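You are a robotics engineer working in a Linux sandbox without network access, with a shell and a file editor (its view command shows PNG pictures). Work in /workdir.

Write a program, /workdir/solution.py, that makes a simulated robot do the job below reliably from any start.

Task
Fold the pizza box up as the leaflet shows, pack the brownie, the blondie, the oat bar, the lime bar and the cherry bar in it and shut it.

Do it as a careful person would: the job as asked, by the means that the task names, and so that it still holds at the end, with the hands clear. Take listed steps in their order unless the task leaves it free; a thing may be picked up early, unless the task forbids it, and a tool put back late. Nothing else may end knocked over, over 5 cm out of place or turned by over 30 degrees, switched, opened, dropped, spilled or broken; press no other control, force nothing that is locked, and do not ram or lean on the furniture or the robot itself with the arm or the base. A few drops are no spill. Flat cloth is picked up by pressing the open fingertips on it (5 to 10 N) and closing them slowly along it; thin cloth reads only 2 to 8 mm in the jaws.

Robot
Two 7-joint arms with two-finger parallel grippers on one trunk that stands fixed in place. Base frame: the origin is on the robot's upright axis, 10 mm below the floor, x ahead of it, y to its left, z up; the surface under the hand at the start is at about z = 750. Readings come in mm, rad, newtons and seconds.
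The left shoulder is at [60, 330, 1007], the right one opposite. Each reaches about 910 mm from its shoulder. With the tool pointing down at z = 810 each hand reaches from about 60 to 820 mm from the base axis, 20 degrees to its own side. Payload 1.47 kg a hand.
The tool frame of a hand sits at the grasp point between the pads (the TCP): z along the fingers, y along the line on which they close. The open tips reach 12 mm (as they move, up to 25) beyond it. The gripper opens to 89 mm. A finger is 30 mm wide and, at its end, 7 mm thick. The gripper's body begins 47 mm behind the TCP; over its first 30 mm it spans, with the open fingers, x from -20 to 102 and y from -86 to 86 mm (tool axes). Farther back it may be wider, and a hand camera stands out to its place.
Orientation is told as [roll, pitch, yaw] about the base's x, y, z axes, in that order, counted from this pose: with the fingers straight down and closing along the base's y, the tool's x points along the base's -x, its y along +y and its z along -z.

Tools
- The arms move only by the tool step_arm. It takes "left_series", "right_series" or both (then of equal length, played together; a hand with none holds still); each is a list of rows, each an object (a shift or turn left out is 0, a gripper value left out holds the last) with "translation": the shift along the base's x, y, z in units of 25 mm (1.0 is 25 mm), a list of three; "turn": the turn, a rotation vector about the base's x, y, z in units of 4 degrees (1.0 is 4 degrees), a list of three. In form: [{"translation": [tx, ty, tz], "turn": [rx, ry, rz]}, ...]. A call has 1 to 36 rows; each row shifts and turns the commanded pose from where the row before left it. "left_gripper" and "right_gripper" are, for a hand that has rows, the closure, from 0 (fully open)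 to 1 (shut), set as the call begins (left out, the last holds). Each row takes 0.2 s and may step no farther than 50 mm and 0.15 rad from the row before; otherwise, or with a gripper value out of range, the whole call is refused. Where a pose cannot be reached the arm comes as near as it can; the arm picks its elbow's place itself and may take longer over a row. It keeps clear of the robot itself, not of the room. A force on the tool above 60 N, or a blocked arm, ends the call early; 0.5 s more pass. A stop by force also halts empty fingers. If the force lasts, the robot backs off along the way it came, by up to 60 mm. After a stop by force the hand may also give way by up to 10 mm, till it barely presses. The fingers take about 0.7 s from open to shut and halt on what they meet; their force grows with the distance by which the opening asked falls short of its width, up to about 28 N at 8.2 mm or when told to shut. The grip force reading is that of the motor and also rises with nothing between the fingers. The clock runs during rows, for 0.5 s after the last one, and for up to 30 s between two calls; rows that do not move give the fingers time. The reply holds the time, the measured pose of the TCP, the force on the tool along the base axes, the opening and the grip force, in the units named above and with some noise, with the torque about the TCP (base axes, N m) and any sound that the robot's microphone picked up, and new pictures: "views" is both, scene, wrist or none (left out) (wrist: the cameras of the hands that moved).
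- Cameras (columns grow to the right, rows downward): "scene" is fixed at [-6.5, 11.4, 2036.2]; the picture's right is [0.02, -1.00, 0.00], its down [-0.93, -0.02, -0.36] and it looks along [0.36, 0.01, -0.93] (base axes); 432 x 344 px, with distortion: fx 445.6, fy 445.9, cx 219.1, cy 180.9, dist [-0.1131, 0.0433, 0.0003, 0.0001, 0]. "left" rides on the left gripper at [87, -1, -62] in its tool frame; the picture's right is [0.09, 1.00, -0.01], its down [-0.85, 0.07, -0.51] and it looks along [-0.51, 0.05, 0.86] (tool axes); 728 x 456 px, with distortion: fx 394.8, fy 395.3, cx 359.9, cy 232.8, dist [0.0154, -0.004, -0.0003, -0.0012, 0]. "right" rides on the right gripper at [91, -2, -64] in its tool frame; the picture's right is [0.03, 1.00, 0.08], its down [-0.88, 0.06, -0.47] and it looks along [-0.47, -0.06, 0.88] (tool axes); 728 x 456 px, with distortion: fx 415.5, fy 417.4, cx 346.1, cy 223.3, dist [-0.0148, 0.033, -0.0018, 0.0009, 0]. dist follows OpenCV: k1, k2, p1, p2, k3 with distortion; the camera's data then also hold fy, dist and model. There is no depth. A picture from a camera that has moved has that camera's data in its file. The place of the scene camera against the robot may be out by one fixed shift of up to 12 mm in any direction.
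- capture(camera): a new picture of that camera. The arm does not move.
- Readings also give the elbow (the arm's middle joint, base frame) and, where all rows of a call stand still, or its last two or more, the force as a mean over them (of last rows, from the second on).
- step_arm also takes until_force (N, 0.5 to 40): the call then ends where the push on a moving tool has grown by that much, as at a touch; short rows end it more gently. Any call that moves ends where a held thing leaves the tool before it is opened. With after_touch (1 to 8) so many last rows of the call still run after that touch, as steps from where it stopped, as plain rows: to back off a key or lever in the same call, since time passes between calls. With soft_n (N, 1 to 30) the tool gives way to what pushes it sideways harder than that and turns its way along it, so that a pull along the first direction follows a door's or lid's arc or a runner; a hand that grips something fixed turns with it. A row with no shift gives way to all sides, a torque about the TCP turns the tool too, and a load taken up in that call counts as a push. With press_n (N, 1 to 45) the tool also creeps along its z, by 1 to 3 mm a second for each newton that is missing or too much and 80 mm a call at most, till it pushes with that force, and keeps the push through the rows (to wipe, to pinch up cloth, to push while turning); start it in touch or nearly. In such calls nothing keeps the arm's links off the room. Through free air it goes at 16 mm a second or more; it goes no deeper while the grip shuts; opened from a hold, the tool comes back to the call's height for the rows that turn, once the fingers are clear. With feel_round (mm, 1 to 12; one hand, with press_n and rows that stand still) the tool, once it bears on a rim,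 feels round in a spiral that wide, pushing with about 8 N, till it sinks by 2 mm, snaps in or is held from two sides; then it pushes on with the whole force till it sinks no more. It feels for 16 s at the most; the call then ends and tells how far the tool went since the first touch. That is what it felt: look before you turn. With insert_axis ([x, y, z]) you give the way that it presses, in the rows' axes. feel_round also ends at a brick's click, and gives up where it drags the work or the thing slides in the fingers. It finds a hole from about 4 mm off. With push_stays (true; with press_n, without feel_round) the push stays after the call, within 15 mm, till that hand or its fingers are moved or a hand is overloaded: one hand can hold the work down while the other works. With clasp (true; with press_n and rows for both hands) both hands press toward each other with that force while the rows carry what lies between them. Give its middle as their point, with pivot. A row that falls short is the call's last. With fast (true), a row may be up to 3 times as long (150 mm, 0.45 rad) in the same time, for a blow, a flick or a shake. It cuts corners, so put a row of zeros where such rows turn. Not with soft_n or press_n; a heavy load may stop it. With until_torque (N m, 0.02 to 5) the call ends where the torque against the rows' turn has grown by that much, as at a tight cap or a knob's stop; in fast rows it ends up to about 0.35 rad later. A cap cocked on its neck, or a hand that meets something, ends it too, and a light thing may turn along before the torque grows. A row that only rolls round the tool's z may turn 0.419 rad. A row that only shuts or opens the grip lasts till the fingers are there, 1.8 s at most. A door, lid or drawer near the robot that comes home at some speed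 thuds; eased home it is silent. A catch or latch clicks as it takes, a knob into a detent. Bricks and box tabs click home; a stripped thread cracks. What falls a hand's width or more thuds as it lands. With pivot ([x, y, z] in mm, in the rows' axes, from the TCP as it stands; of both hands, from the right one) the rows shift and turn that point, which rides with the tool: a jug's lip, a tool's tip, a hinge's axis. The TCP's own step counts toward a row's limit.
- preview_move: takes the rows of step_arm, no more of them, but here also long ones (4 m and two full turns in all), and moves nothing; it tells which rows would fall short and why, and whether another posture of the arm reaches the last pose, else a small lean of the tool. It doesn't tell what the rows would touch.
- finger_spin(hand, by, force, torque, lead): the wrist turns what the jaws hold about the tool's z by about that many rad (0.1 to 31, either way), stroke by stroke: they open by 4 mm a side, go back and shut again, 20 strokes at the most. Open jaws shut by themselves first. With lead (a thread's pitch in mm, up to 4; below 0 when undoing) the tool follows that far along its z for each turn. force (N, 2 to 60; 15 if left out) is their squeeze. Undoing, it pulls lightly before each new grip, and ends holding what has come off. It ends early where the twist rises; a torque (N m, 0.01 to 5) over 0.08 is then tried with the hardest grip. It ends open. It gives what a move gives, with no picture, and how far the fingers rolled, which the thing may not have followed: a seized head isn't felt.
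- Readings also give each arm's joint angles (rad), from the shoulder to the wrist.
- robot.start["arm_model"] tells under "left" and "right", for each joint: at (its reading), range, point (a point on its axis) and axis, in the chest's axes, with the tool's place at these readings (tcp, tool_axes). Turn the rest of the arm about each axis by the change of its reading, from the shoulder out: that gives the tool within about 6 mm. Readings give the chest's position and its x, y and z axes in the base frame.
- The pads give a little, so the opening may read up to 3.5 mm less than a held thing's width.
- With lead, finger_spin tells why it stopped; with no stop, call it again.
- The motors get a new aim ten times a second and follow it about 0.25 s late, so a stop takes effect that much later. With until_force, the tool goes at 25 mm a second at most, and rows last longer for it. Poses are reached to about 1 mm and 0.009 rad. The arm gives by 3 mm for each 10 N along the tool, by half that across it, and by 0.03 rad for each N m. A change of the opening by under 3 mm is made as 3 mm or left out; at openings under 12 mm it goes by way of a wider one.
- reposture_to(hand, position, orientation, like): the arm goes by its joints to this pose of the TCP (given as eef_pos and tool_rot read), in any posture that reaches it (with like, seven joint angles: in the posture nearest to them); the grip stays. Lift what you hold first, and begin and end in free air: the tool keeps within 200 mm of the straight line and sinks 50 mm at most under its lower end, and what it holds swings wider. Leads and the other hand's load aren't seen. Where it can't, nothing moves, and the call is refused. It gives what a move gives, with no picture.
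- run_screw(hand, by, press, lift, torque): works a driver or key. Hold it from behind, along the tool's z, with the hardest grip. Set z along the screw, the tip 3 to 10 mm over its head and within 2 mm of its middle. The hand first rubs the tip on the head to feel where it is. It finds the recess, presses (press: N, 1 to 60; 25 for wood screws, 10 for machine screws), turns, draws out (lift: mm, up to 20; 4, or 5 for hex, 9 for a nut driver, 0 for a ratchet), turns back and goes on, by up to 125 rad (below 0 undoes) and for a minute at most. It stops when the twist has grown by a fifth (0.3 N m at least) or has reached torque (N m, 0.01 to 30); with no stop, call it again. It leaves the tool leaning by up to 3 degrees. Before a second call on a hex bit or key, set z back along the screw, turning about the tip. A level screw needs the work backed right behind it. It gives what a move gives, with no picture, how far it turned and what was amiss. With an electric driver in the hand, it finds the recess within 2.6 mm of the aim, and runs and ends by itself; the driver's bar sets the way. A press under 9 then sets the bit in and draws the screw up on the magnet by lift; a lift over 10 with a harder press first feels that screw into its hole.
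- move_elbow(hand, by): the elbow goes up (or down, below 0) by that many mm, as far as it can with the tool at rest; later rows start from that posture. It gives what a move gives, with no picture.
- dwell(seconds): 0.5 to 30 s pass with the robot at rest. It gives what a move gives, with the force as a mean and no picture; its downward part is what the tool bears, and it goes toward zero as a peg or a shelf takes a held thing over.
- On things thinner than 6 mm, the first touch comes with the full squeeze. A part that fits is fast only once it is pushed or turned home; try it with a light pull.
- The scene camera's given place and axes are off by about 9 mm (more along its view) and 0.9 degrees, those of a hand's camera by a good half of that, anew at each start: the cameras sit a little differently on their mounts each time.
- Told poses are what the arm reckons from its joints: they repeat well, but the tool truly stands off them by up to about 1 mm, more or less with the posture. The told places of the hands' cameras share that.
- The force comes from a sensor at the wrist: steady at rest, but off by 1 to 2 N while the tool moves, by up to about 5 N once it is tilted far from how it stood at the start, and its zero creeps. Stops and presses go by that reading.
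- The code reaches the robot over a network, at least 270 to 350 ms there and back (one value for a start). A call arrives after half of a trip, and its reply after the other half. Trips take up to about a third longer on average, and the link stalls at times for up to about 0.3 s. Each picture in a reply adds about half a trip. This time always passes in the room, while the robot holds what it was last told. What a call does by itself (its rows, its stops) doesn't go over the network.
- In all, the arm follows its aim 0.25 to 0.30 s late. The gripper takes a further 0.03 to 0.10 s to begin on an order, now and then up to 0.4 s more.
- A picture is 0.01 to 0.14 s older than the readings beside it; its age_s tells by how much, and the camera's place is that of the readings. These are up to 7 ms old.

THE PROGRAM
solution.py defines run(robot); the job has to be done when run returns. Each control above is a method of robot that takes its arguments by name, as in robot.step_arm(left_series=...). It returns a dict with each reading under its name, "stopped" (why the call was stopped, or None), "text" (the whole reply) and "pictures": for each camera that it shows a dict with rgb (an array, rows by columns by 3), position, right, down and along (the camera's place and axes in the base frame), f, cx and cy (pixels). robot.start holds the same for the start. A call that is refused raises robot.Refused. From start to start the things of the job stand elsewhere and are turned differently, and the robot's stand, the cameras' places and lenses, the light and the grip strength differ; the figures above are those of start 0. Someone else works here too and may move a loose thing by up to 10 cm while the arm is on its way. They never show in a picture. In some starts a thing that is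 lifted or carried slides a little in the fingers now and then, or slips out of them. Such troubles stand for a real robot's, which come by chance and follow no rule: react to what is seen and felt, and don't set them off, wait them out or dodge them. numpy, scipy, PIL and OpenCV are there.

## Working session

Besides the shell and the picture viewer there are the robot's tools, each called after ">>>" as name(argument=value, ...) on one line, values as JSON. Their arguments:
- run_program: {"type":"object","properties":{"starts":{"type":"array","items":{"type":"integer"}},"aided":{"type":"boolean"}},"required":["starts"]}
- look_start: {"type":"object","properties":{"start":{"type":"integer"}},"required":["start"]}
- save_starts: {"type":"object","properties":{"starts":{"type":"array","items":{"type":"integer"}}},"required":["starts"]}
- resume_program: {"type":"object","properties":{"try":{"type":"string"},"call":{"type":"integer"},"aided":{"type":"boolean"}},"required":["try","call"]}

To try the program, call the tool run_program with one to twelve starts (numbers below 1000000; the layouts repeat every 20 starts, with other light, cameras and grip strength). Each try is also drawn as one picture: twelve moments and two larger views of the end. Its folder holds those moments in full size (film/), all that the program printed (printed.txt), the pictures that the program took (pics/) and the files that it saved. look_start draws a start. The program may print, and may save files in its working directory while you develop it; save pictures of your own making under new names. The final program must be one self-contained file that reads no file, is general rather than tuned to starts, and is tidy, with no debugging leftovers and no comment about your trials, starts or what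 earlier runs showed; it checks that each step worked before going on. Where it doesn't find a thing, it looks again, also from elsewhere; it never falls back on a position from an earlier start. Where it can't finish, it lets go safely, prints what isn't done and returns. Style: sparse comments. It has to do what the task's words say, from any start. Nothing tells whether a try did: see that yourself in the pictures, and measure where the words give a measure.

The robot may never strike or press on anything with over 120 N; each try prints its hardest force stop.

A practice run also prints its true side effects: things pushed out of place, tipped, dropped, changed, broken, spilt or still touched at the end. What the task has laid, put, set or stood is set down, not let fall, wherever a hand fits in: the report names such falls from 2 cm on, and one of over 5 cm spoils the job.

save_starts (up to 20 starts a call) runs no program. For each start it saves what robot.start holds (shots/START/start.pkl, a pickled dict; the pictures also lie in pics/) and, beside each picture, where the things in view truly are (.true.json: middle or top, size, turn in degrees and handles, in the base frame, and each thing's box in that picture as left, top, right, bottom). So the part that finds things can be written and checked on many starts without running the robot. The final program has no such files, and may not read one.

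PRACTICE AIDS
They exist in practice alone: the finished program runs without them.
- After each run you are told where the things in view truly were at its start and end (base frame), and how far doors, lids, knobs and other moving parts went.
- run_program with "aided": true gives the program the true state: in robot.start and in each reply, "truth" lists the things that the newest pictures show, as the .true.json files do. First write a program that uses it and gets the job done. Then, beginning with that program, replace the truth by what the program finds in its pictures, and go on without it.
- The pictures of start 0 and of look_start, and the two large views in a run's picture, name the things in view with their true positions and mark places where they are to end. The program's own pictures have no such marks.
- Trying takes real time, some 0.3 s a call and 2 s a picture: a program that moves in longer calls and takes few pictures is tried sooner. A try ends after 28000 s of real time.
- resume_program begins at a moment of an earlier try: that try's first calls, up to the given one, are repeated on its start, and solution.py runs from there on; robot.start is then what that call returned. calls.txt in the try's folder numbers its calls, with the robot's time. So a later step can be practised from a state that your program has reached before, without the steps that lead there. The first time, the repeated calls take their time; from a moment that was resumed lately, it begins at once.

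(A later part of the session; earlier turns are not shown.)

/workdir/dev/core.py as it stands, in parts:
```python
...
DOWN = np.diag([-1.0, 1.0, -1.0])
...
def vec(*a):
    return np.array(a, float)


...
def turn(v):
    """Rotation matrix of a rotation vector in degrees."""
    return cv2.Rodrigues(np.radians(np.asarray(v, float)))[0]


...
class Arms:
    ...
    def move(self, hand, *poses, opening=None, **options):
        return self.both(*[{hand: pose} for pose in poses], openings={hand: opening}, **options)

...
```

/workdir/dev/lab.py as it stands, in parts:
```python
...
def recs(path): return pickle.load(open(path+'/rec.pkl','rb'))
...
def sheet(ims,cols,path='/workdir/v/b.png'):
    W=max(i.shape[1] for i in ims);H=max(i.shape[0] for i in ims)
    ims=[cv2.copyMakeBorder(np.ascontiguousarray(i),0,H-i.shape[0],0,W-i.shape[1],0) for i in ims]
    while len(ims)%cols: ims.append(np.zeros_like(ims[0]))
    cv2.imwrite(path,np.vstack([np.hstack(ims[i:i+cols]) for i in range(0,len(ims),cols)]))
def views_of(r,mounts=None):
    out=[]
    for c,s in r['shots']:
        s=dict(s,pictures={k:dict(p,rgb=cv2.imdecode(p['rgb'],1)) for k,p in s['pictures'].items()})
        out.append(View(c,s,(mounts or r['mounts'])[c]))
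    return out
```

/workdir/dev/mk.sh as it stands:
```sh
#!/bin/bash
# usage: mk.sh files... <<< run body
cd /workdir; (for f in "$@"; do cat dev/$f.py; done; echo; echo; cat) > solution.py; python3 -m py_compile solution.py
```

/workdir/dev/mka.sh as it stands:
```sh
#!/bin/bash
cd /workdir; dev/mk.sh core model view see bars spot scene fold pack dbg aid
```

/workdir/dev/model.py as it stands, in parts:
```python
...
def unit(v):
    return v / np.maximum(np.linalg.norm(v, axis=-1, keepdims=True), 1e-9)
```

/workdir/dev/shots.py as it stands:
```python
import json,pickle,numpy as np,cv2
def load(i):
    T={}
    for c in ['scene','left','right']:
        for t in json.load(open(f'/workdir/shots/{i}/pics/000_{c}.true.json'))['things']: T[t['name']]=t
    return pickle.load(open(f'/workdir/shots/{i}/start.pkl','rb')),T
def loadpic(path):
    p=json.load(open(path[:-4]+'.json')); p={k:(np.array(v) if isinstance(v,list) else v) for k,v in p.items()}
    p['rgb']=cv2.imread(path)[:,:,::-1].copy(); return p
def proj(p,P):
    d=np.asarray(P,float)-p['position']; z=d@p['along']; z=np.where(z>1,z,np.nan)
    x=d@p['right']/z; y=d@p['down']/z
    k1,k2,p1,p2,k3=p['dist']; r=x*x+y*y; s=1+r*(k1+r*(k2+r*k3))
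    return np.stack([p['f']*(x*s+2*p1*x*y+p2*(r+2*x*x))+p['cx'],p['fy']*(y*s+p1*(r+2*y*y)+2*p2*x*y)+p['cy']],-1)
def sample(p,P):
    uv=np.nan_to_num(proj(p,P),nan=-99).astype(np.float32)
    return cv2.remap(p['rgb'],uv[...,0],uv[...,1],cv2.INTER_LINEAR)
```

>>> resume_program(try="081_start21", call=120, aided=true)

```text
start 21: the program ran to its end; ended at 408 s after 103 calls; force stops 0; side effects: bake box is still touched; bake box flap is still touched; picture: runs/083_start21/film.png
truly, at the start (base frame, mm): pizza box middle [460.0, -171.0, 744.0], turned 29.0 degrees; brownie middle [628.0, -67.0, 766.0], turned 58.0 degrees; pizza box inside top [459.0, -169.0, 745.0], turned 29.0 degrees; blondie middle [602.0, 72.0, 765.0], turned 26.0 degrees; oat bar middle [655.0, -141.0, 765.0], turned 152.0 degrees; lime bar middle [612.0, 2.0, 766.0], turned 169.0 degrees; cherry bar middle [575.0, 146.0, 766.0], turned 109.0 degrees; pizza box right lid wing middle [438.0, 79.0, 744.0], turned to 0.0 degrees (shut 90.0, open 0.0); pizza box lid flap middle [300.0, 121.0, 744.0], turned to 0.0 degrees (shut 90.0, open 0.0); pizza box lid middle [351.0, 28.0, 744.0], turned to 0.0 degrees (shut 90.0, open 0.0); pizza box left side middle [362.0, -224.0, 744.0], turned to 0.0 degrees (shut 90.0, open 0.0); pizza box back wall middle [404.0, -69.0, 744.0], turned to -0.0 degrees (shut 90.0, open 0.0); pizza box right back ear middle [501.0, -17.0, 744.0], turned to 0.0 degrees (shut 90.0, open 0.0); pizza box front wall middle [515.0, -272.0, 744.0], turned to -0.0 degrees (shut 90.0, open 0.0); pizza box left back ear middle [307.0, -123.0, 744.0], turned to 0.0 degrees (shut 90.0, open 0.0); pizza box left front ear middle [419.0,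 -327.0, 744.0], turned to -0.0 degrees (shut 90.0, open 0.0)
truly, at the end (base frame, mm): pizza box middle [394.0, -97.0, 744.0], turned 8.0 degrees; brownie middle [628.0, -67.0, 766.0], turned 58.0 degrees; pizza box inside top [394.0, -95.0, 745.0], turned 8.0 degrees; blondie middle [602.0, 72.0, 765.0], turned 26.0 degrees; oat bar middle [655.0, -141.0, 765.0], turned 152.0 degrees; lime bar middle [612.0, 2.0, 766.0], turned 169.0 degrees; cherry bar middle [575.0, 146.0, 766.0], turned 109.0 degrees; pizza box inner wall middle [406.0, -181.0, 768.0], turned to 86.0 degrees (shut 90.0, open 0.0); pizza box lid flap middle [346.0, 230.0, 766.0], turned to 0.7 degrees (shut 90.0, open 0.0); pizza box front wall middle [407.0, -188.0, 768.0], turned to 89.4 degrees (shut 90.0, open 0.0); pizza box wall top middle [407.0, -185.0, 792.0], turned to 93.1 degrees (shut 90.0, open 0.0); pizza box left side middle [309.0, -109.0, 768.0], turned to 91.6 degrees (shut 90.0, open 0.0); pizza box right side middle [479.0, -85.0, 768.0], turned to 91.6 degrees (shut 90.0, open 0.0); pizza box left back ear middle [323.0, -21.0, 767.0], turned to 95.3 degrees (shut 90.0, open 0.0); pizza box right back ear middle [440.0, -3.0, 767.0], turned to 94.6 degrees (shut 90.0, open 0.0); pizza box lid middle [361.0, 126.0, 754.0], turned to 6.5 degrees (shut 90.0, open 0.0)
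truly, parts that move: pizza box right lid wing turns from 90 (shut) to 0 (open) degrees: 0 at the start, 0 to 44.3 on the way, 21.4 at the end; pizza box lid flap turns from 90 (shut) to 0 (open) degrees: 0 at the start, 0 to 2.4 on the way, 0.7 at the end; pizza box lid turns from 90 (shut) to 0 (open) degrees: 0 at the start, -0.6 to 20.8 on the way, 6.5 at the end; pizza box left side turns from 90 (shut) to 0 (open) degrees: 0 at the start, 0 to 92 on the way, 91.6 at the end; pizza box back wall turns from 90 (shut) to 0 (open) degrees: -0 at the start, -0.1 to 0.6 on the way, 0 at the end; pizza box right back ear turns from 90 (shut) to 0 (open) degrees: 0 at the start, 0 to 94.8 on the way, 94.6 at the end; pizza box front wall turns from 90 (shut) to 0 (open) degrees: -0 at the start, -0 to 90.9 on the way, 89.4 at the end; pizza box left back ear turns from 90 (shut) to 0 (open) degrees: 0 at the start, 0 to 95.5 on the way, 95.3 at the end
=97 Rfe=94 Lbe=95 Rbe=95
  L1 t=266 ok 0.87 moved 0.1 err [-0.3  0.3] -0.2 
  edge [   0.6 -207.8    0.3] F[ 0 -5  4] [-1.3 50.2  4.1] F[ 2  1 44]  
  loaded [  -0.8 -205.9    0.2] F[  0 -19   1] [-1.6 51.6  4.1] F[ 1 14 45]  
  pry [  -0.8 -189.7   36. ] F[  2 -11   7] [-1.6 51.7  4.1] F[ 1 13 45] wt=16 iw=35 
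  released [   1.9 -208.8   13.4] F[0 0 0] [-1.2 50.3  4.4] F[ 1 -5 41] wt=3 iw=15 
  pried [   0.3 -213.9    2.2] F[0 0 0] [-1.2 50.4  4.4] F[ 0 -4 41]  
  raised [  -0.  -106.7   75.7] F[ 0 -2  1] [-1.3 52.1  4.3] F[ 0 -1 43] fw=76 wt=11 iw=25 
roll_inner_wall
  over [  0.4 -61.6  59.6] F[-1 -1  3] [-1.  53.2  4.2] F[ 0  0 44] Lfe=100 Rfe=100 fw=91 wt=46 iw=33 
  low [ -0.6 -43.1   3.2] F[-1  2  3] [-1.  53.2  4.2] F[ 0 -1 44] Lfe=90 Rfe=90 fw=88 wt=97 iw=54 
  home 7.6 [ -0.4 -60.7   3.4] F[ 0  8 -2] [-1.2 50.3  4.2] F[ 1 -6 41] wt=75 iw=95 
  home 3.3 [ -0.7 -65.    3.2] F[0 9 0] [-1.2 50.3  4.2] F[ 1 -6 40] wt=70 iw=106 
  home -0.5 [ -0.8 -68.8   2.8] F[-1  9  1] [-1.2 50.3  4.2] F[ 1 -7 40] wt=74 
  home -0.7 [ -0.7 -69.    2.7] F[-1 15  1] [-1.2 50.3  4.5] F[  1 -11  38]  
  L2 t=319 ok 0.53 moved 9.2 err [-0.5  0.4] -0.3 wt=78 iw=101
  L3 t=322 ok 0.54 moved 1.6 err [-1.3  0.2] -0.4 
  latched [  0.9 -85.9  49.8] F[-7 -3 38] [-0.6 49.9  4.1] F[ 2  0 42] fw=91 wt=93 iw=86 ['heard: click, click']
  L4 t=332 ok 0.56 moved 5.2 err [-0.7 -0.5] -0.2 
crease_wings
  L5 t=345 ok 0.89 moved 1.5 err [-0.1  0.6] -0.1 
  edge [-137.2  239.2    0.2] F[-5  1  2] [136.2 240.    0.4] F[6 0 3]  
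  loaded [-136.8  240.     0.2] F[-40   0   3] [136.1 240.3   0.5] F[41 -1  2]  
  pry [-122.9  240.2   30.4] F[-21   0  18] [124.4 240.4  26.5] F[24  0 15] Lw=54 Rw=44 
  released [-143.3  241.1   14.9] F[0 0 0] [142.  240.9  14.3] F[0 0 0] Lw=28 Rw=21 
raise_back
  L6 t=376 ok 0.69 moved 2.6 err [-1.3  1.1] -0.1 
  edge [ -0.5 -46.    3.1] F[ 0  1 41] [ -0.1 366.7   0.2] F[0 5 3]  
  loaded [ -0.6 -46.7   3. ] F[ 0 -6 41] [  0.6 365.8   0. ] F[ 0 11  3]  
  pry [ -0.5 -47.5   3.3] F[ 0 -7 41] lid=21 fl=2 
  released [ -0.6 -45.9   3.1] F[-1  1 41] [  0.1 372.4  13.3] F[0 0 0] lid=3 
  under [ -0.6 -45.9   3.1] F[-1  2 41] [  0.4 374.1   1.9] F[0 0 3]  
FAILED Failure('stopped in row 6 (left hand): the arm was blocked (forearm on something outside); the commanded pose is now the measured one') [('dev_run', 1279), ('raise_back', 981), ('move', 133), ('both', 158), ('play', 129)] []
  failed [ -0.4 -50.4   4.1] F[-1  0  3] [ -0.2 355.9  18.1] F[ 1  0 -1] lid=6 fl=1
```

```bash
cd /workdir && ls runs/083_start21/pics | tail -6 | tr '\n' ' '; python3 - <<'EOF'
exec(open('/workdir/dev/lab.py').read())
R=recs('/workdir/runs/083_start21'); r=R[-1]; s=r['shots'][0][1]
print({k:v for k,v in s.items() if k.startswith('left')})
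V=views_of(r); R0=recs('/workdir/runs/076_start21')
ims=[np.uint8(v.picture['rgb'])[:,:,::-1] for v in (V[2],V[0],views_of(R0[3])[0])]
sheet([cv2.resize(i,(int(i.shape[1]*344/i.shape[0]),344)) for i in ims],3)
EOF
```

```text
259_left.json 259_left.png 260_right.json 260_right.png 261_scene.json 261_scene.png {'left_eef_pos': [339.3, 271.9, 783.8], 'left_tool_rot': [0.005, -0.335, -1.435], 'left_wrist_force': [0.8, -0.2, -1.0], 'left_torque': [0.06, 0.09, -0.03], 'left_opening': 0.0, 'left_grasp_force': 18.7, 'left_joint angles': [0.887, -0.356, -0.955, 2.962, 0.127, 0.356, 1.546], 'left_elbow': [45.9, 414.1, 1292.0], "left joints allow a turn about the tool's z of": [5.585, -1.745]}
```

View /workdir/v/b.png

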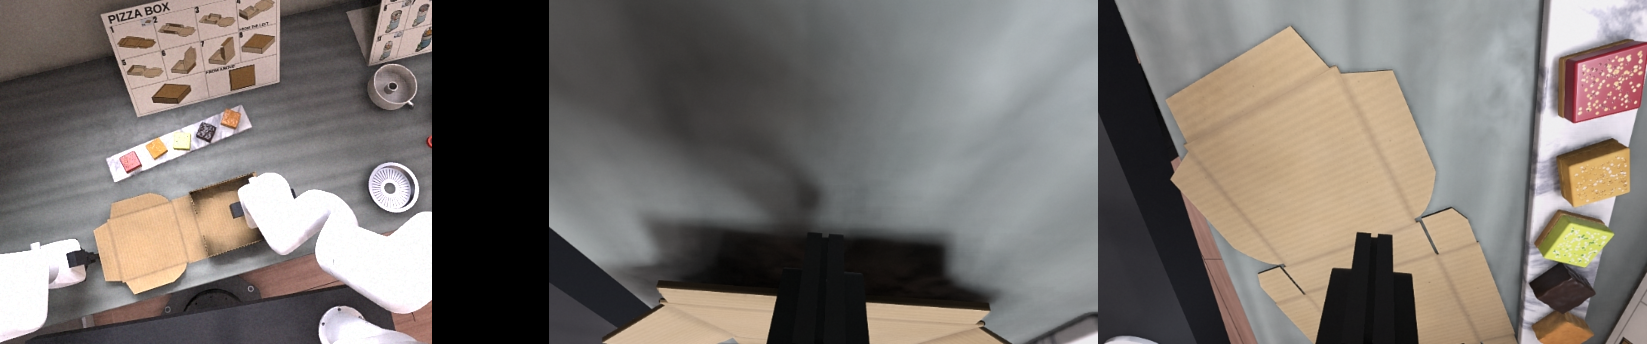

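```bash
cd /workdir && python3 - <<'EOF'
exec(open('/workdir/dev/lab.py').read())
s,T=load(21); m=s['arm_model']['left']
print(np.round(m['range'],2).tolist())
def pts(m,q):
    spin, shift, points = np.eye(3), np.zeros(3), []
    for point, axis, at, now in zip(m['point'], m['axis'], m['at'], q):
        points.append(spin @ point + shift); ax=spin@axis
        joint = turn(ax * np.degrees(now - at))
        spin, shift = joint @ spin, joint @ (shift - points[-1]) + points[-1]
    return np.array(points+[spin@m['tcp']+shift])+s['chest position']
print(pts(m,[0.887, -0.356, -0.955, 2.962, 0.127, 0.356, 1.546]))
EOF
grep -l "something outside" runs/*/printed.txt; grep -h -o "blocked ([^)]*)" runs/*/printed.txt | sort | uniq -c
```

```text
[[-3.05, 3.05], [-2.02, 2.06], [-3.05, 3.05], [-0.05, 3.16], [-3.05, 3.05], [-1.66, 3.11], [-3.05, 3.05]]
[[  60.   330.2 1007.2]
 [  60.   330.2 1007.2]
 [  -4.5  409.4 1281.8]
 [  46.6  414.4 1292.4]
 [ 251.7  340.3 1017.2]
 [ 251.7  340.3 1017.2]
 [ 331.6  321.   925.4]
 [ 339.1  272.4  783.9]]
runs/002_start0/printed.txt
runs/083_start21/printed.txt
      2 blocked (forearm on something outside)
```

```bash
cd /workdir && tail -5 runs/083_start21/calls.txt; grep -B3 -A3 "something outside" runs/002_start0/printed.txt | cut -c1-200; dev/mka.sh <<'EOF'
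def run(robot):
    a = Arms(robot)
    a.move('right', a.aim['right'] + vec(0, 0, 300, 0, 0, 0))
    for P, target in (((480, -150, 1150), (80, 420, 1200)), ((520, 150, 1300), (60, 420, 1150))):
        d = unit(vec(*target) - P)
        y = unit(np.cross(d, (0, 0, 1))); up = np.cross(y, d)
        z = 0.88 * d + 0.47 * up; z = unit(z); x = np.cross(y, z)
        ang = Rotation.from_matrix(np.c_[x, y, z] @ DOWN).as_euler('xyz')
        try:
            robot.reposture_to(hand='right', position=list(P), orientation=ang.tolist()); robot.capture(camera='right')
        except Exception as e: print(e)
EOF
```

```text
219 404.2 s capture
220 406.3 s step_arm
221 406.6 s capture
222 407.1 s capture
223 407.5 s capture
chest axes: [[1.0, 0.0, 0.0002], [0.0, 1.0, 0.0028], [-0.0002, -0.0028, 1.0]]
hardest press of base, trunk or arm so far: 147 N
stops so far: 2
stopped in row 2 (left hand): the arm was blocked (forearm on something outside); the commanded pose is now the measured one
```

>>> resume_program(try="083_start21", call=220, aided=false)

```text
start 21: the program ran to its end; ended at 410 s after 3 calls; force stops 0; side effects: none; picture: runs/084_start21/film.png
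truly, at the start (base frame, mm): pizza box middle [460.0, -171.0, 744.0], turned 29.0 degrees; brownie middle [628.0, -67.0, 766.0], turned 58.0 degrees; pizza box inside top [459.0, -169.0, 745.0], turned 29.0 degrees; blondie middle [602.0, 72.0, 765.0], turned 26.0 degrees; oat bar middle [655.0, -141.0, 765.0], turned 152.0 degrees; lime bar middle [612.0, 2.0, 766.0], turned 169.0 degrees; cherry bar middle [575.0, 146.0, 766.0], turned 109.0 degrees; pizza box right lid wing middle [438.0, 79.0, 744.0], turned to 0.0 degrees (shut 90.0, open 0.0); pizza box lid flap middle [300.0, 121.0, 744.0], turned to 0.0 degrees (shut 90.0, open 0.0); pizza box lid middle [351.0, 28.0, 744.0], turned to 0.0 degrees (shut 90.0, open 0.0); pizza box left side middle [362.0, -224.0, 744.0], turned to 0.0 degrees (shut 90.0, open 0.0); pizza box back wall middle [404.0, -69.0, 744.0], turned to -0.0 degrees (shut 90.0, open 0.0); pizza box right back ear middle [501.0, -17.0, 744.0], turned to 0.0 degrees (shut 90.0, open 0.0); pizza box front wall middle [515.0, -272.0, 744.0], turned to -0.0 degrees (shut 90.0, open 0.0); pizza box left back ear middle [307.0, -123.0, 744.0], turned to 0.0 degrees (shut 90.0, open 0.0); pizza box left front ear middle [419.0, -327.0, 744.0], turned to -0.0 degrees (shut 90.0, open 0.0)
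truly, at the end (base frame, mm): pizza box middle [394.0, -98.0, 744.0], turned 8.0 degrees; brownie middle [628.0, -67.0, 766.0], turned 58.0 degrees; pizza box inside top [394.0, -96.0, 746.0], turned 8.0 degrees; blondie middle [602.0, 72.0, 765.0], turned 26.0 degrees; oat bar middle [655.0, -141.0, 765.0], turned 152.0 degrees; lime bar middle [612.0, 2.0, 766.0], turned 169.0 degrees; cherry bar middle [575.0, 146.0, 766.0], turned 109.0 degrees; pizza box lid flap middle [346.0, 230.0, 761.0], turned to 0.7 degrees (shut 90.0, open 0.0); pizza box lid middle [361.0, 126.0, 752.0], turned to 5.1 degrees (shut 90.0, open 0.0); pizza box left lid wing middle [264.0, 114.0, 760.0], turned to 27.4 degrees (shut 90.0, open 0.0); pizza box right lid wing middle [460.0, 143.0, 759.0], turned to 21.3 degrees (shut 90.0, open 0.0); pizza box back wall middle [377.0, 17.0, 744.0], turned to -0.0 degrees (shut 90.0, open 0.0); pizza box wall top middle [406.0, -185.0, 792.0], turned to 93.1 degrees (shut 90.0, open 0.0); pizza box right back ear middle [440.0, -4.0, 767.0], turned to 94.6 degrees (shut 90.0, open 0.0); pizza box left back ear middle [323.0, -22.0, 767.0], turned to 95.3 degrees (shut 90.0, open 0.0); pizza box inner wall middle [406.0, -182.0, 768.0], turned to 86.0 degrees (shut 90.0, open 0.0)
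truly, parts that move: pizza box right lid wing turns from 90 (shut) to 0 (open) degrees: 0 at the start, 0 to 44.3 on the way, 21.3 at the end; pizza box lid flap turns from 90 (shut) to 0 (open) degrees: 0 at the start, 0 to 2.4 on the way, 0.7 at the end; pizza box lid turns from 90 (shut) to 0 (open) degrees: 0 at the start, -0.6 to 5.1 on the way, 5.1 at the end; pizza box left side turns from 90 (shut) to 0 (open) degrees: 0 at the start, 0 to 92 on the way, 91.6 at the end; pizza box back wall turns from 90 (shut) to 0 (open) degrees: -0 at the start, -0.1 to 0.6 on the way, -0 at the end; pizza box right back ear turns from 90 (shut) to 0 (open) degrees: 0 at the start, 0 to 94.8 on the way, 94.6 at the end; pizza box front wall turns from 90 (shut) to 0 (open) degrees: -0 at the start, -0 to 90.9 on the way, 89.4 at the end; pizza box left back ear turns from 90 (shut) to 0 (open) degrees: 0 at the start, 0 to 95.5 on the way, 95.3 at the end
it found no way there; nothing moved
it found no way there; nothing moved
```

```bash
cd /workdir && wc -l dev/*.py dev/mka.sh
```

```text
   71 dev/aid.py
   92 dev/bars.py
   88 dev/base.py
  174 dev/core.py
   40 dev/dbg.py
   46 dev/exp.py
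   23 dev/fitk.py
  343 dev/fold.py
   30 dev/lab.py
   70 dev/model.py
   17 dev/mont.py
  150 dev/old_fold.py
  130 dev/pack.py
    6 dev/rect.py
  107 dev/scene.py
   86 dev/see.py
   17 dev/shots.py
   60 dev/spot.py
    7 dev/st.py
  125 dev/view.py
    2 dev/mka.sh
 1684 total
```

```bash
cd /workdir && cat dev/core.py dev/model.py
```

```text
from functools import lru_cache
from itertools import product

import cv2
import numpy as np
from scipy.optimize import least_squares
from scipy.spatial.transform import Rotation

HANDS = ('left', 'right')
DOWN = np.diag([-1.0, 1.0, -1.0])
FULL_OPEN = 88.8
JOINT_GIVE = np.array([0.56, 0.95, 1.57, 1.41, 0.75, 1.03, 1.0]) * 1e-6  # rad per N mm


def vec(*a):
    return np.array(a, float)


def sind(a):
    return np.sin(np.radians(a))


def cosd(a):
    return np.cos(np.radians(a))


def turn(v):
    """Rotation matrix of a rotation vector in degrees."""
    return cv2.Rodrigues(np.radians(np.asarray(v, float)))[0]


def wrap(a, period=360.0):
    return (a + period / 2) % period - period / 2


# A pose is [x, y, z, lean_x, lean_y, yaw]: the TCP, where the tool's top leans to, and its unwrapped yaw.
def axes_of(pose):
    return turn([-pose[4], pose[3], 0]) @ turn([0, 0, pose[5]]) @ DOWN


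def tip_reach(opening):
    return np.sqrt(55.0 ** 2 - (opening / 2 - 8.9) ** 2) - 30.1


class Failure(Exception):
    pass


class Frame:
    """Table frame at a thing; with mirror -1 its y axis is flipped."""

    def __init__(self, x, y, z, yaw, mirror=1):
        self.origin, self.yaw, self.mirror = vec(x, y, z), yaw, mirror
        self.axes = turn([0, 0, yaw]) @ np.diag([1.0, mirror, 1.0])

    def world(self, p):
        return np.asarray(p, float) @ self.axes.T + self.origin

    def local(self, p):
        return (np.asarray(p, float) - self.origin) @ self.axes

    def pose(self, p, yaw=0.0, lean=(0, 0), off=(0, 0), opening=0.0):
        """Pose that puts a fingertip point at p; off is that point's offset, in this frame, for an upright tool."""
        lean = self.axes[:2, :2] @ lean
        arm = turn([-lean[1], lean[0], 0]) @ self.axes @ vec(*off, -tip_reach(opening))
        return vec(*(self.world(p) - arm), *lean, self.yaw + self.mirror * yaw)


class Arms:
    def __init__(self, robot):
        self.robot = robot
        self.last = robot.start
        self.aim = {h: self.measured(h) for h in HANDS}

    def measured(self, hand):
        m = Rotation.from_euler('xyz', self.last[hand + '_tool_rot']).as_matrix()
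        up = m[:, 2]
        lean = up[:2] / max(np.hypot(*up[:2]), 1e-9) * np.degrees(np.arctan2(np.hypot(*up[:2]), up[2]))
        flat = turn([lean[1], -lean[0], 0]) @ m
        middle = 140 if hand == 'left' else -140
        yaw = middle + wrap(np.degrees(np.arctan2(flat[1, 0], flat[0, 0])) - middle)
        return vec(*self.last[hand + '_eef_pos'], *lean, yaw)

    def force(self, hand):
        return vec(*self.last[hand + '_wrist_force'])

    def opening(self, hand):
        return self.last[hand + '_opening']

    def tip(self, hand):
        pose = self.measured(hand)
        return pose[:3] + axes_of(pose)[:, 2] * tip_reach(self.opening(hand))

    def give(self, hand, force):
        """How far a force on the fingertips moves the hand off its aim, as a pose difference."""
        model = self.robot.start['arm_model'][hand]
        spin, shift, points, axes = np.eye(3), np.zeros(3), [], []
        for point, axis, at, now in zip(model['point'], model['axis'], model['at'], self.last[hand + '_joint angles']):
            points.append(spin @ point + shift)
            axes.append(spin @ axis)
            joint = turn(axes[-1] * np.degrees(now - at))
            spin, shift = joint @ spin, joint @ (shift - points[-1]) + points[-1]
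        jacobian = np.hstack([np.cross(axes, spin @ model['tcp'] + shift - points), axes]).T
        load = np.r_[force, np.cross(axes_of(self.aim[hand])[:, 2] * 22, force)]
        d = jacobian @ (JOINT_GIVE * (load @ jacobian)) + load * vec(0.18, 0.18, 0.24, 3e-5, 3e-5, 3e-5)
        return vec(*d[:3], *np.degrees([d[4], -d[3], d[5]]))

    def play(self, paths, openings=None, touch=False, **options):
        """Runs equally long lists of poses, one row each. Tells whether a wanted touch ended them."""
        count = len(next(iter(paths.values())))
        for first in range(0, count, 36):
            args = dict(options)
            for hand, path in paths.items():
                rows = []
                for pose in path[first:first + 36]:
                    spin = Rotation.from_matrix(axes_of(pose) @ axes_of(self.aim[hand]).T).as_rotvec(degrees=True)
                    rows.append({'translation': ((pose[:3] - self.aim[hand][:3]) / 25).tolist(),
                                 'turn': (spin / 4).tolist()})
                    self.aim[hand] = pose
                args[hand + '_series'] = rows
                if openings and openings.get(hand) is not None:
                    args[hand + '_gripper'] = float(np.clip(1 - openings[hand] / FULL_OPEN, 0, 1))
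            self.last = self.robot.step_arm(**args)
            short = [h for h in paths if h + ' hand out of reach' in self.last['text']]
            self.aim.update({h: self.measured(h) for h in (HANDS if self.last['stopped'] else short)})
            if touch and self.last['stopped']:
                return True
            if self.last['stopped'] or short:
                raise Failure(self.last['stopped'] or 'a pose is out of reach')
        return False

    def move(self, hand, *poses, opening=None, **options):
        return self.both(*[{hand: pose} for pose in poses], openings={hand: opening}, **options)

    def grip(self, hand, opening):
        self.move(hand, self.aim[hand], opening=opening)
        return self.last[hand + '_grasp_force']

    def bear(self, hand, force):
        """Corrects the aim of a hand that presses down, so that it does so with this force."""
        here = self.measured(hand)
        lag = here - self.aim[hand] + self.give(hand, vec(0, 0, force - self.force(hand)[2]))
        self.move(hand, here - lag * 33 / max(33, np.linalg.norm(lag[:3])), step=5)

    def settle(self, *hands):
        """Takes the free hands' small offsets from their aims out of the moves that follow."""
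        self.aim.update({hand: self.measured(hand) for hand in hands})

    def both(self, *stations, step=40.0, openings=None, **options):
        """Moves both hands in step through stations, each a dict of poses."""
        paths, here = {h: [] for h in stations[0]}, dict(self.aim)
        for station in stations:
            d = {h: station[h] - here[h] for h in paths}
            n = max(1, *(int(np.ceil(max(np.linalg.norm(v[:3]) / step, np.linalg.norm(v[3:]) / 7.5))) for v in d.values()))
            for h in paths:
                paths[h] += [here[h] + d[h] * i / n for i in range(1, n + 1)]
            here = station
        return self.play(paths, openings, **options)

    def azimuth(self, hand, p):
        d = p[:2] - self.shoulder(hand)
        return np.degrees(np.arctan2(d[1], d[0]))

    def shoulder(self, hand):
        return vec(*self.robot.start['arm_model'][hand]['point'][0][:2]) + self.last['chest position'][:2]

    def reposture(self, hand, pose):
        """Goes to pose with the elbow up, in the upright plane through shoulder and hand."""
        s, azimuth = (-1 if hand == 'left' else 1), self.azimuth(hand, pose)
        like = [s * np.radians(azimuth), 0, 0, 1.9, 0, 1.2, np.radians(s * (azimuth - pose[5])) - np.pi]
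        angles = Rotation.from_matrix(axes_of(pose) @ DOWN).as_euler('xyz')
        self.last = self.robot.reposture_to(hand=hand, position=pose[:3].tolist(), orientation=angles.tolist(),
                                            like=[float(q) for q in like])
        self.aim[hand] = pose


# The box's frame: x away from the robot, y toward the lid, z up from the table. Outlines are those of the flat blank.
CARD = 3.0
SIDE_X, FLOOR_Y, EAR_Y, WALL = 86.5, 91.5, 88.0, 48.0
TOP_Y, INNER_Y, LID_Y, FLAP_Y, WING_X = -139.5, -146.2, 139.7, 313.0, 81.7


def both_halves(half):
    return half + [(-x, y) for x, y in half[::-1]]


def panels():
    """name: (parent, a point of the hinge, the way from it into the panel, outline)"""
    result = {
        'floor': (None, (0, 0), (0, 1), both_halves([(SIDE_X, -FLOOR_Y), (SIDE_X, FLOOR_Y)])),
        'front': ('floor', (0, -FLOOR_Y), (0, -1), both_halves([(88, TOP_Y), (88, -98), (SIDE_X, -FLOOR_Y)])),
        'top': ('front', (0, TOP_Y), (0, -1), both_halves([(83.5, INNER_Y), (83.5, TOP_Y)])),
        'inner': ('top', (0, INNER_Y), (0, -1),
                  both_halves([(30, -192), (32, -195), (63, -195), (65, -192), (81, -192), (83.5, INNER_Y)])),
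        'back': ('floor', (0, FLOOR_Y), (0, 1), both_halves([(SIDE_X, FLOOR_Y), (SIDE_X, LID_Y)])),
        'lid': ('back', (0, LID_Y), (0, 1), both_halves([(WING_X, LID_Y), (WING_X, FLAP_Y)])),
        'flap': ('lid', (0, FLAP_Y), (0, 1), both_halves([(76.3, FLAP_Y), (65, 351.5)]))}
    for s, at in ((-1, 'near'), (1, 'far')):
        for name, parent, hinge, way, outline in (
                ('side', 'floor', (SIDE_X, 0), (1, 0), [(SIDE_X, -EAR_Y), (134.5, -EAR_Y), (134.5, EAR_Y), (SIDE_X, EAR_Y)]),
                ('front ear', at + ' side', (0, -EAR_Y), (0, -1),
                 [(90, -147.7), (122.5, -147.7), (132.5, -128), (132.5, -EAR_Y), (90, -EAR_Y)]),
                ('back ear', at + ' side', (0, EAR_Y), (0, 1),
                 [(90, EAR_Y), (132.5, EAR_Y), (132.5, 123.2), (122.5, 143.3), (90, 143.3)]),
                ('wing', 'lid', (WING_X, 0), (1, 0),
                 [(WING_X, 146.3), (89.5, 148), (96, 152), (105.5, 161.8), (113.5, 174), (121.4, 189.5), (121.4, 290),
                  (WING_X, 305.5)])):
            result[f'{at} {name}'] = (parent, (s * hinge[0], hinge[1]), (s * way[0], way[1]),
                                      [(s * x, y) for x, y in outline[::s]])
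    return result


PANELS = panels()


def rim(outline, spacing):
    """Points along a counterclockwise outline and the outward directions there."""
    points, outward = [], []
    for a, b in zip(outline, np.roll(outline, -1, 0)):
        length = np.linalg.norm(b - a)
        count = int(round(length / spacing))
        points += [a + (b - a) * (i + 0.5) / count for i in range(count)]
        outward += [vec(b[1] - a[1], a[0] - b[0]) / length] * count
    return np.reshape(points, (-1, 2)), np.reshape(outward, (-1, 2))


@lru_cache(64)
def folded(*folds):
    """For each panel the rotation and shift from the flat blank to its place at these (panel, angle) folds."""
    folds, places = dict(folds), {None: (np.eye(3), np.zeros(3))}
    for name, (parent, hinge, way, _) in PANELS.items():
        spin, shift = places[parent]
        bend, hinge = turn(vec(way[1], -way[0], 0) * folds.get(name, 0)), vec(*hinge, CARD / 2)
        places[name] = (spin @ bend, spin @ (hinge - bend @ hinge) + shift)
    return [np.array([places[name][i] for name in PANELS]) for i in (0, 1)]


def lifted(points, z):
    points = np.asarray(points, float)
    return np.concatenate([points, np.full_like(points[..., :1], z)], -1)


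def unit(v):
    return v / np.maximum(np.linalg.norm(v, axis=-1, keepdims=True), 1e-9)
```

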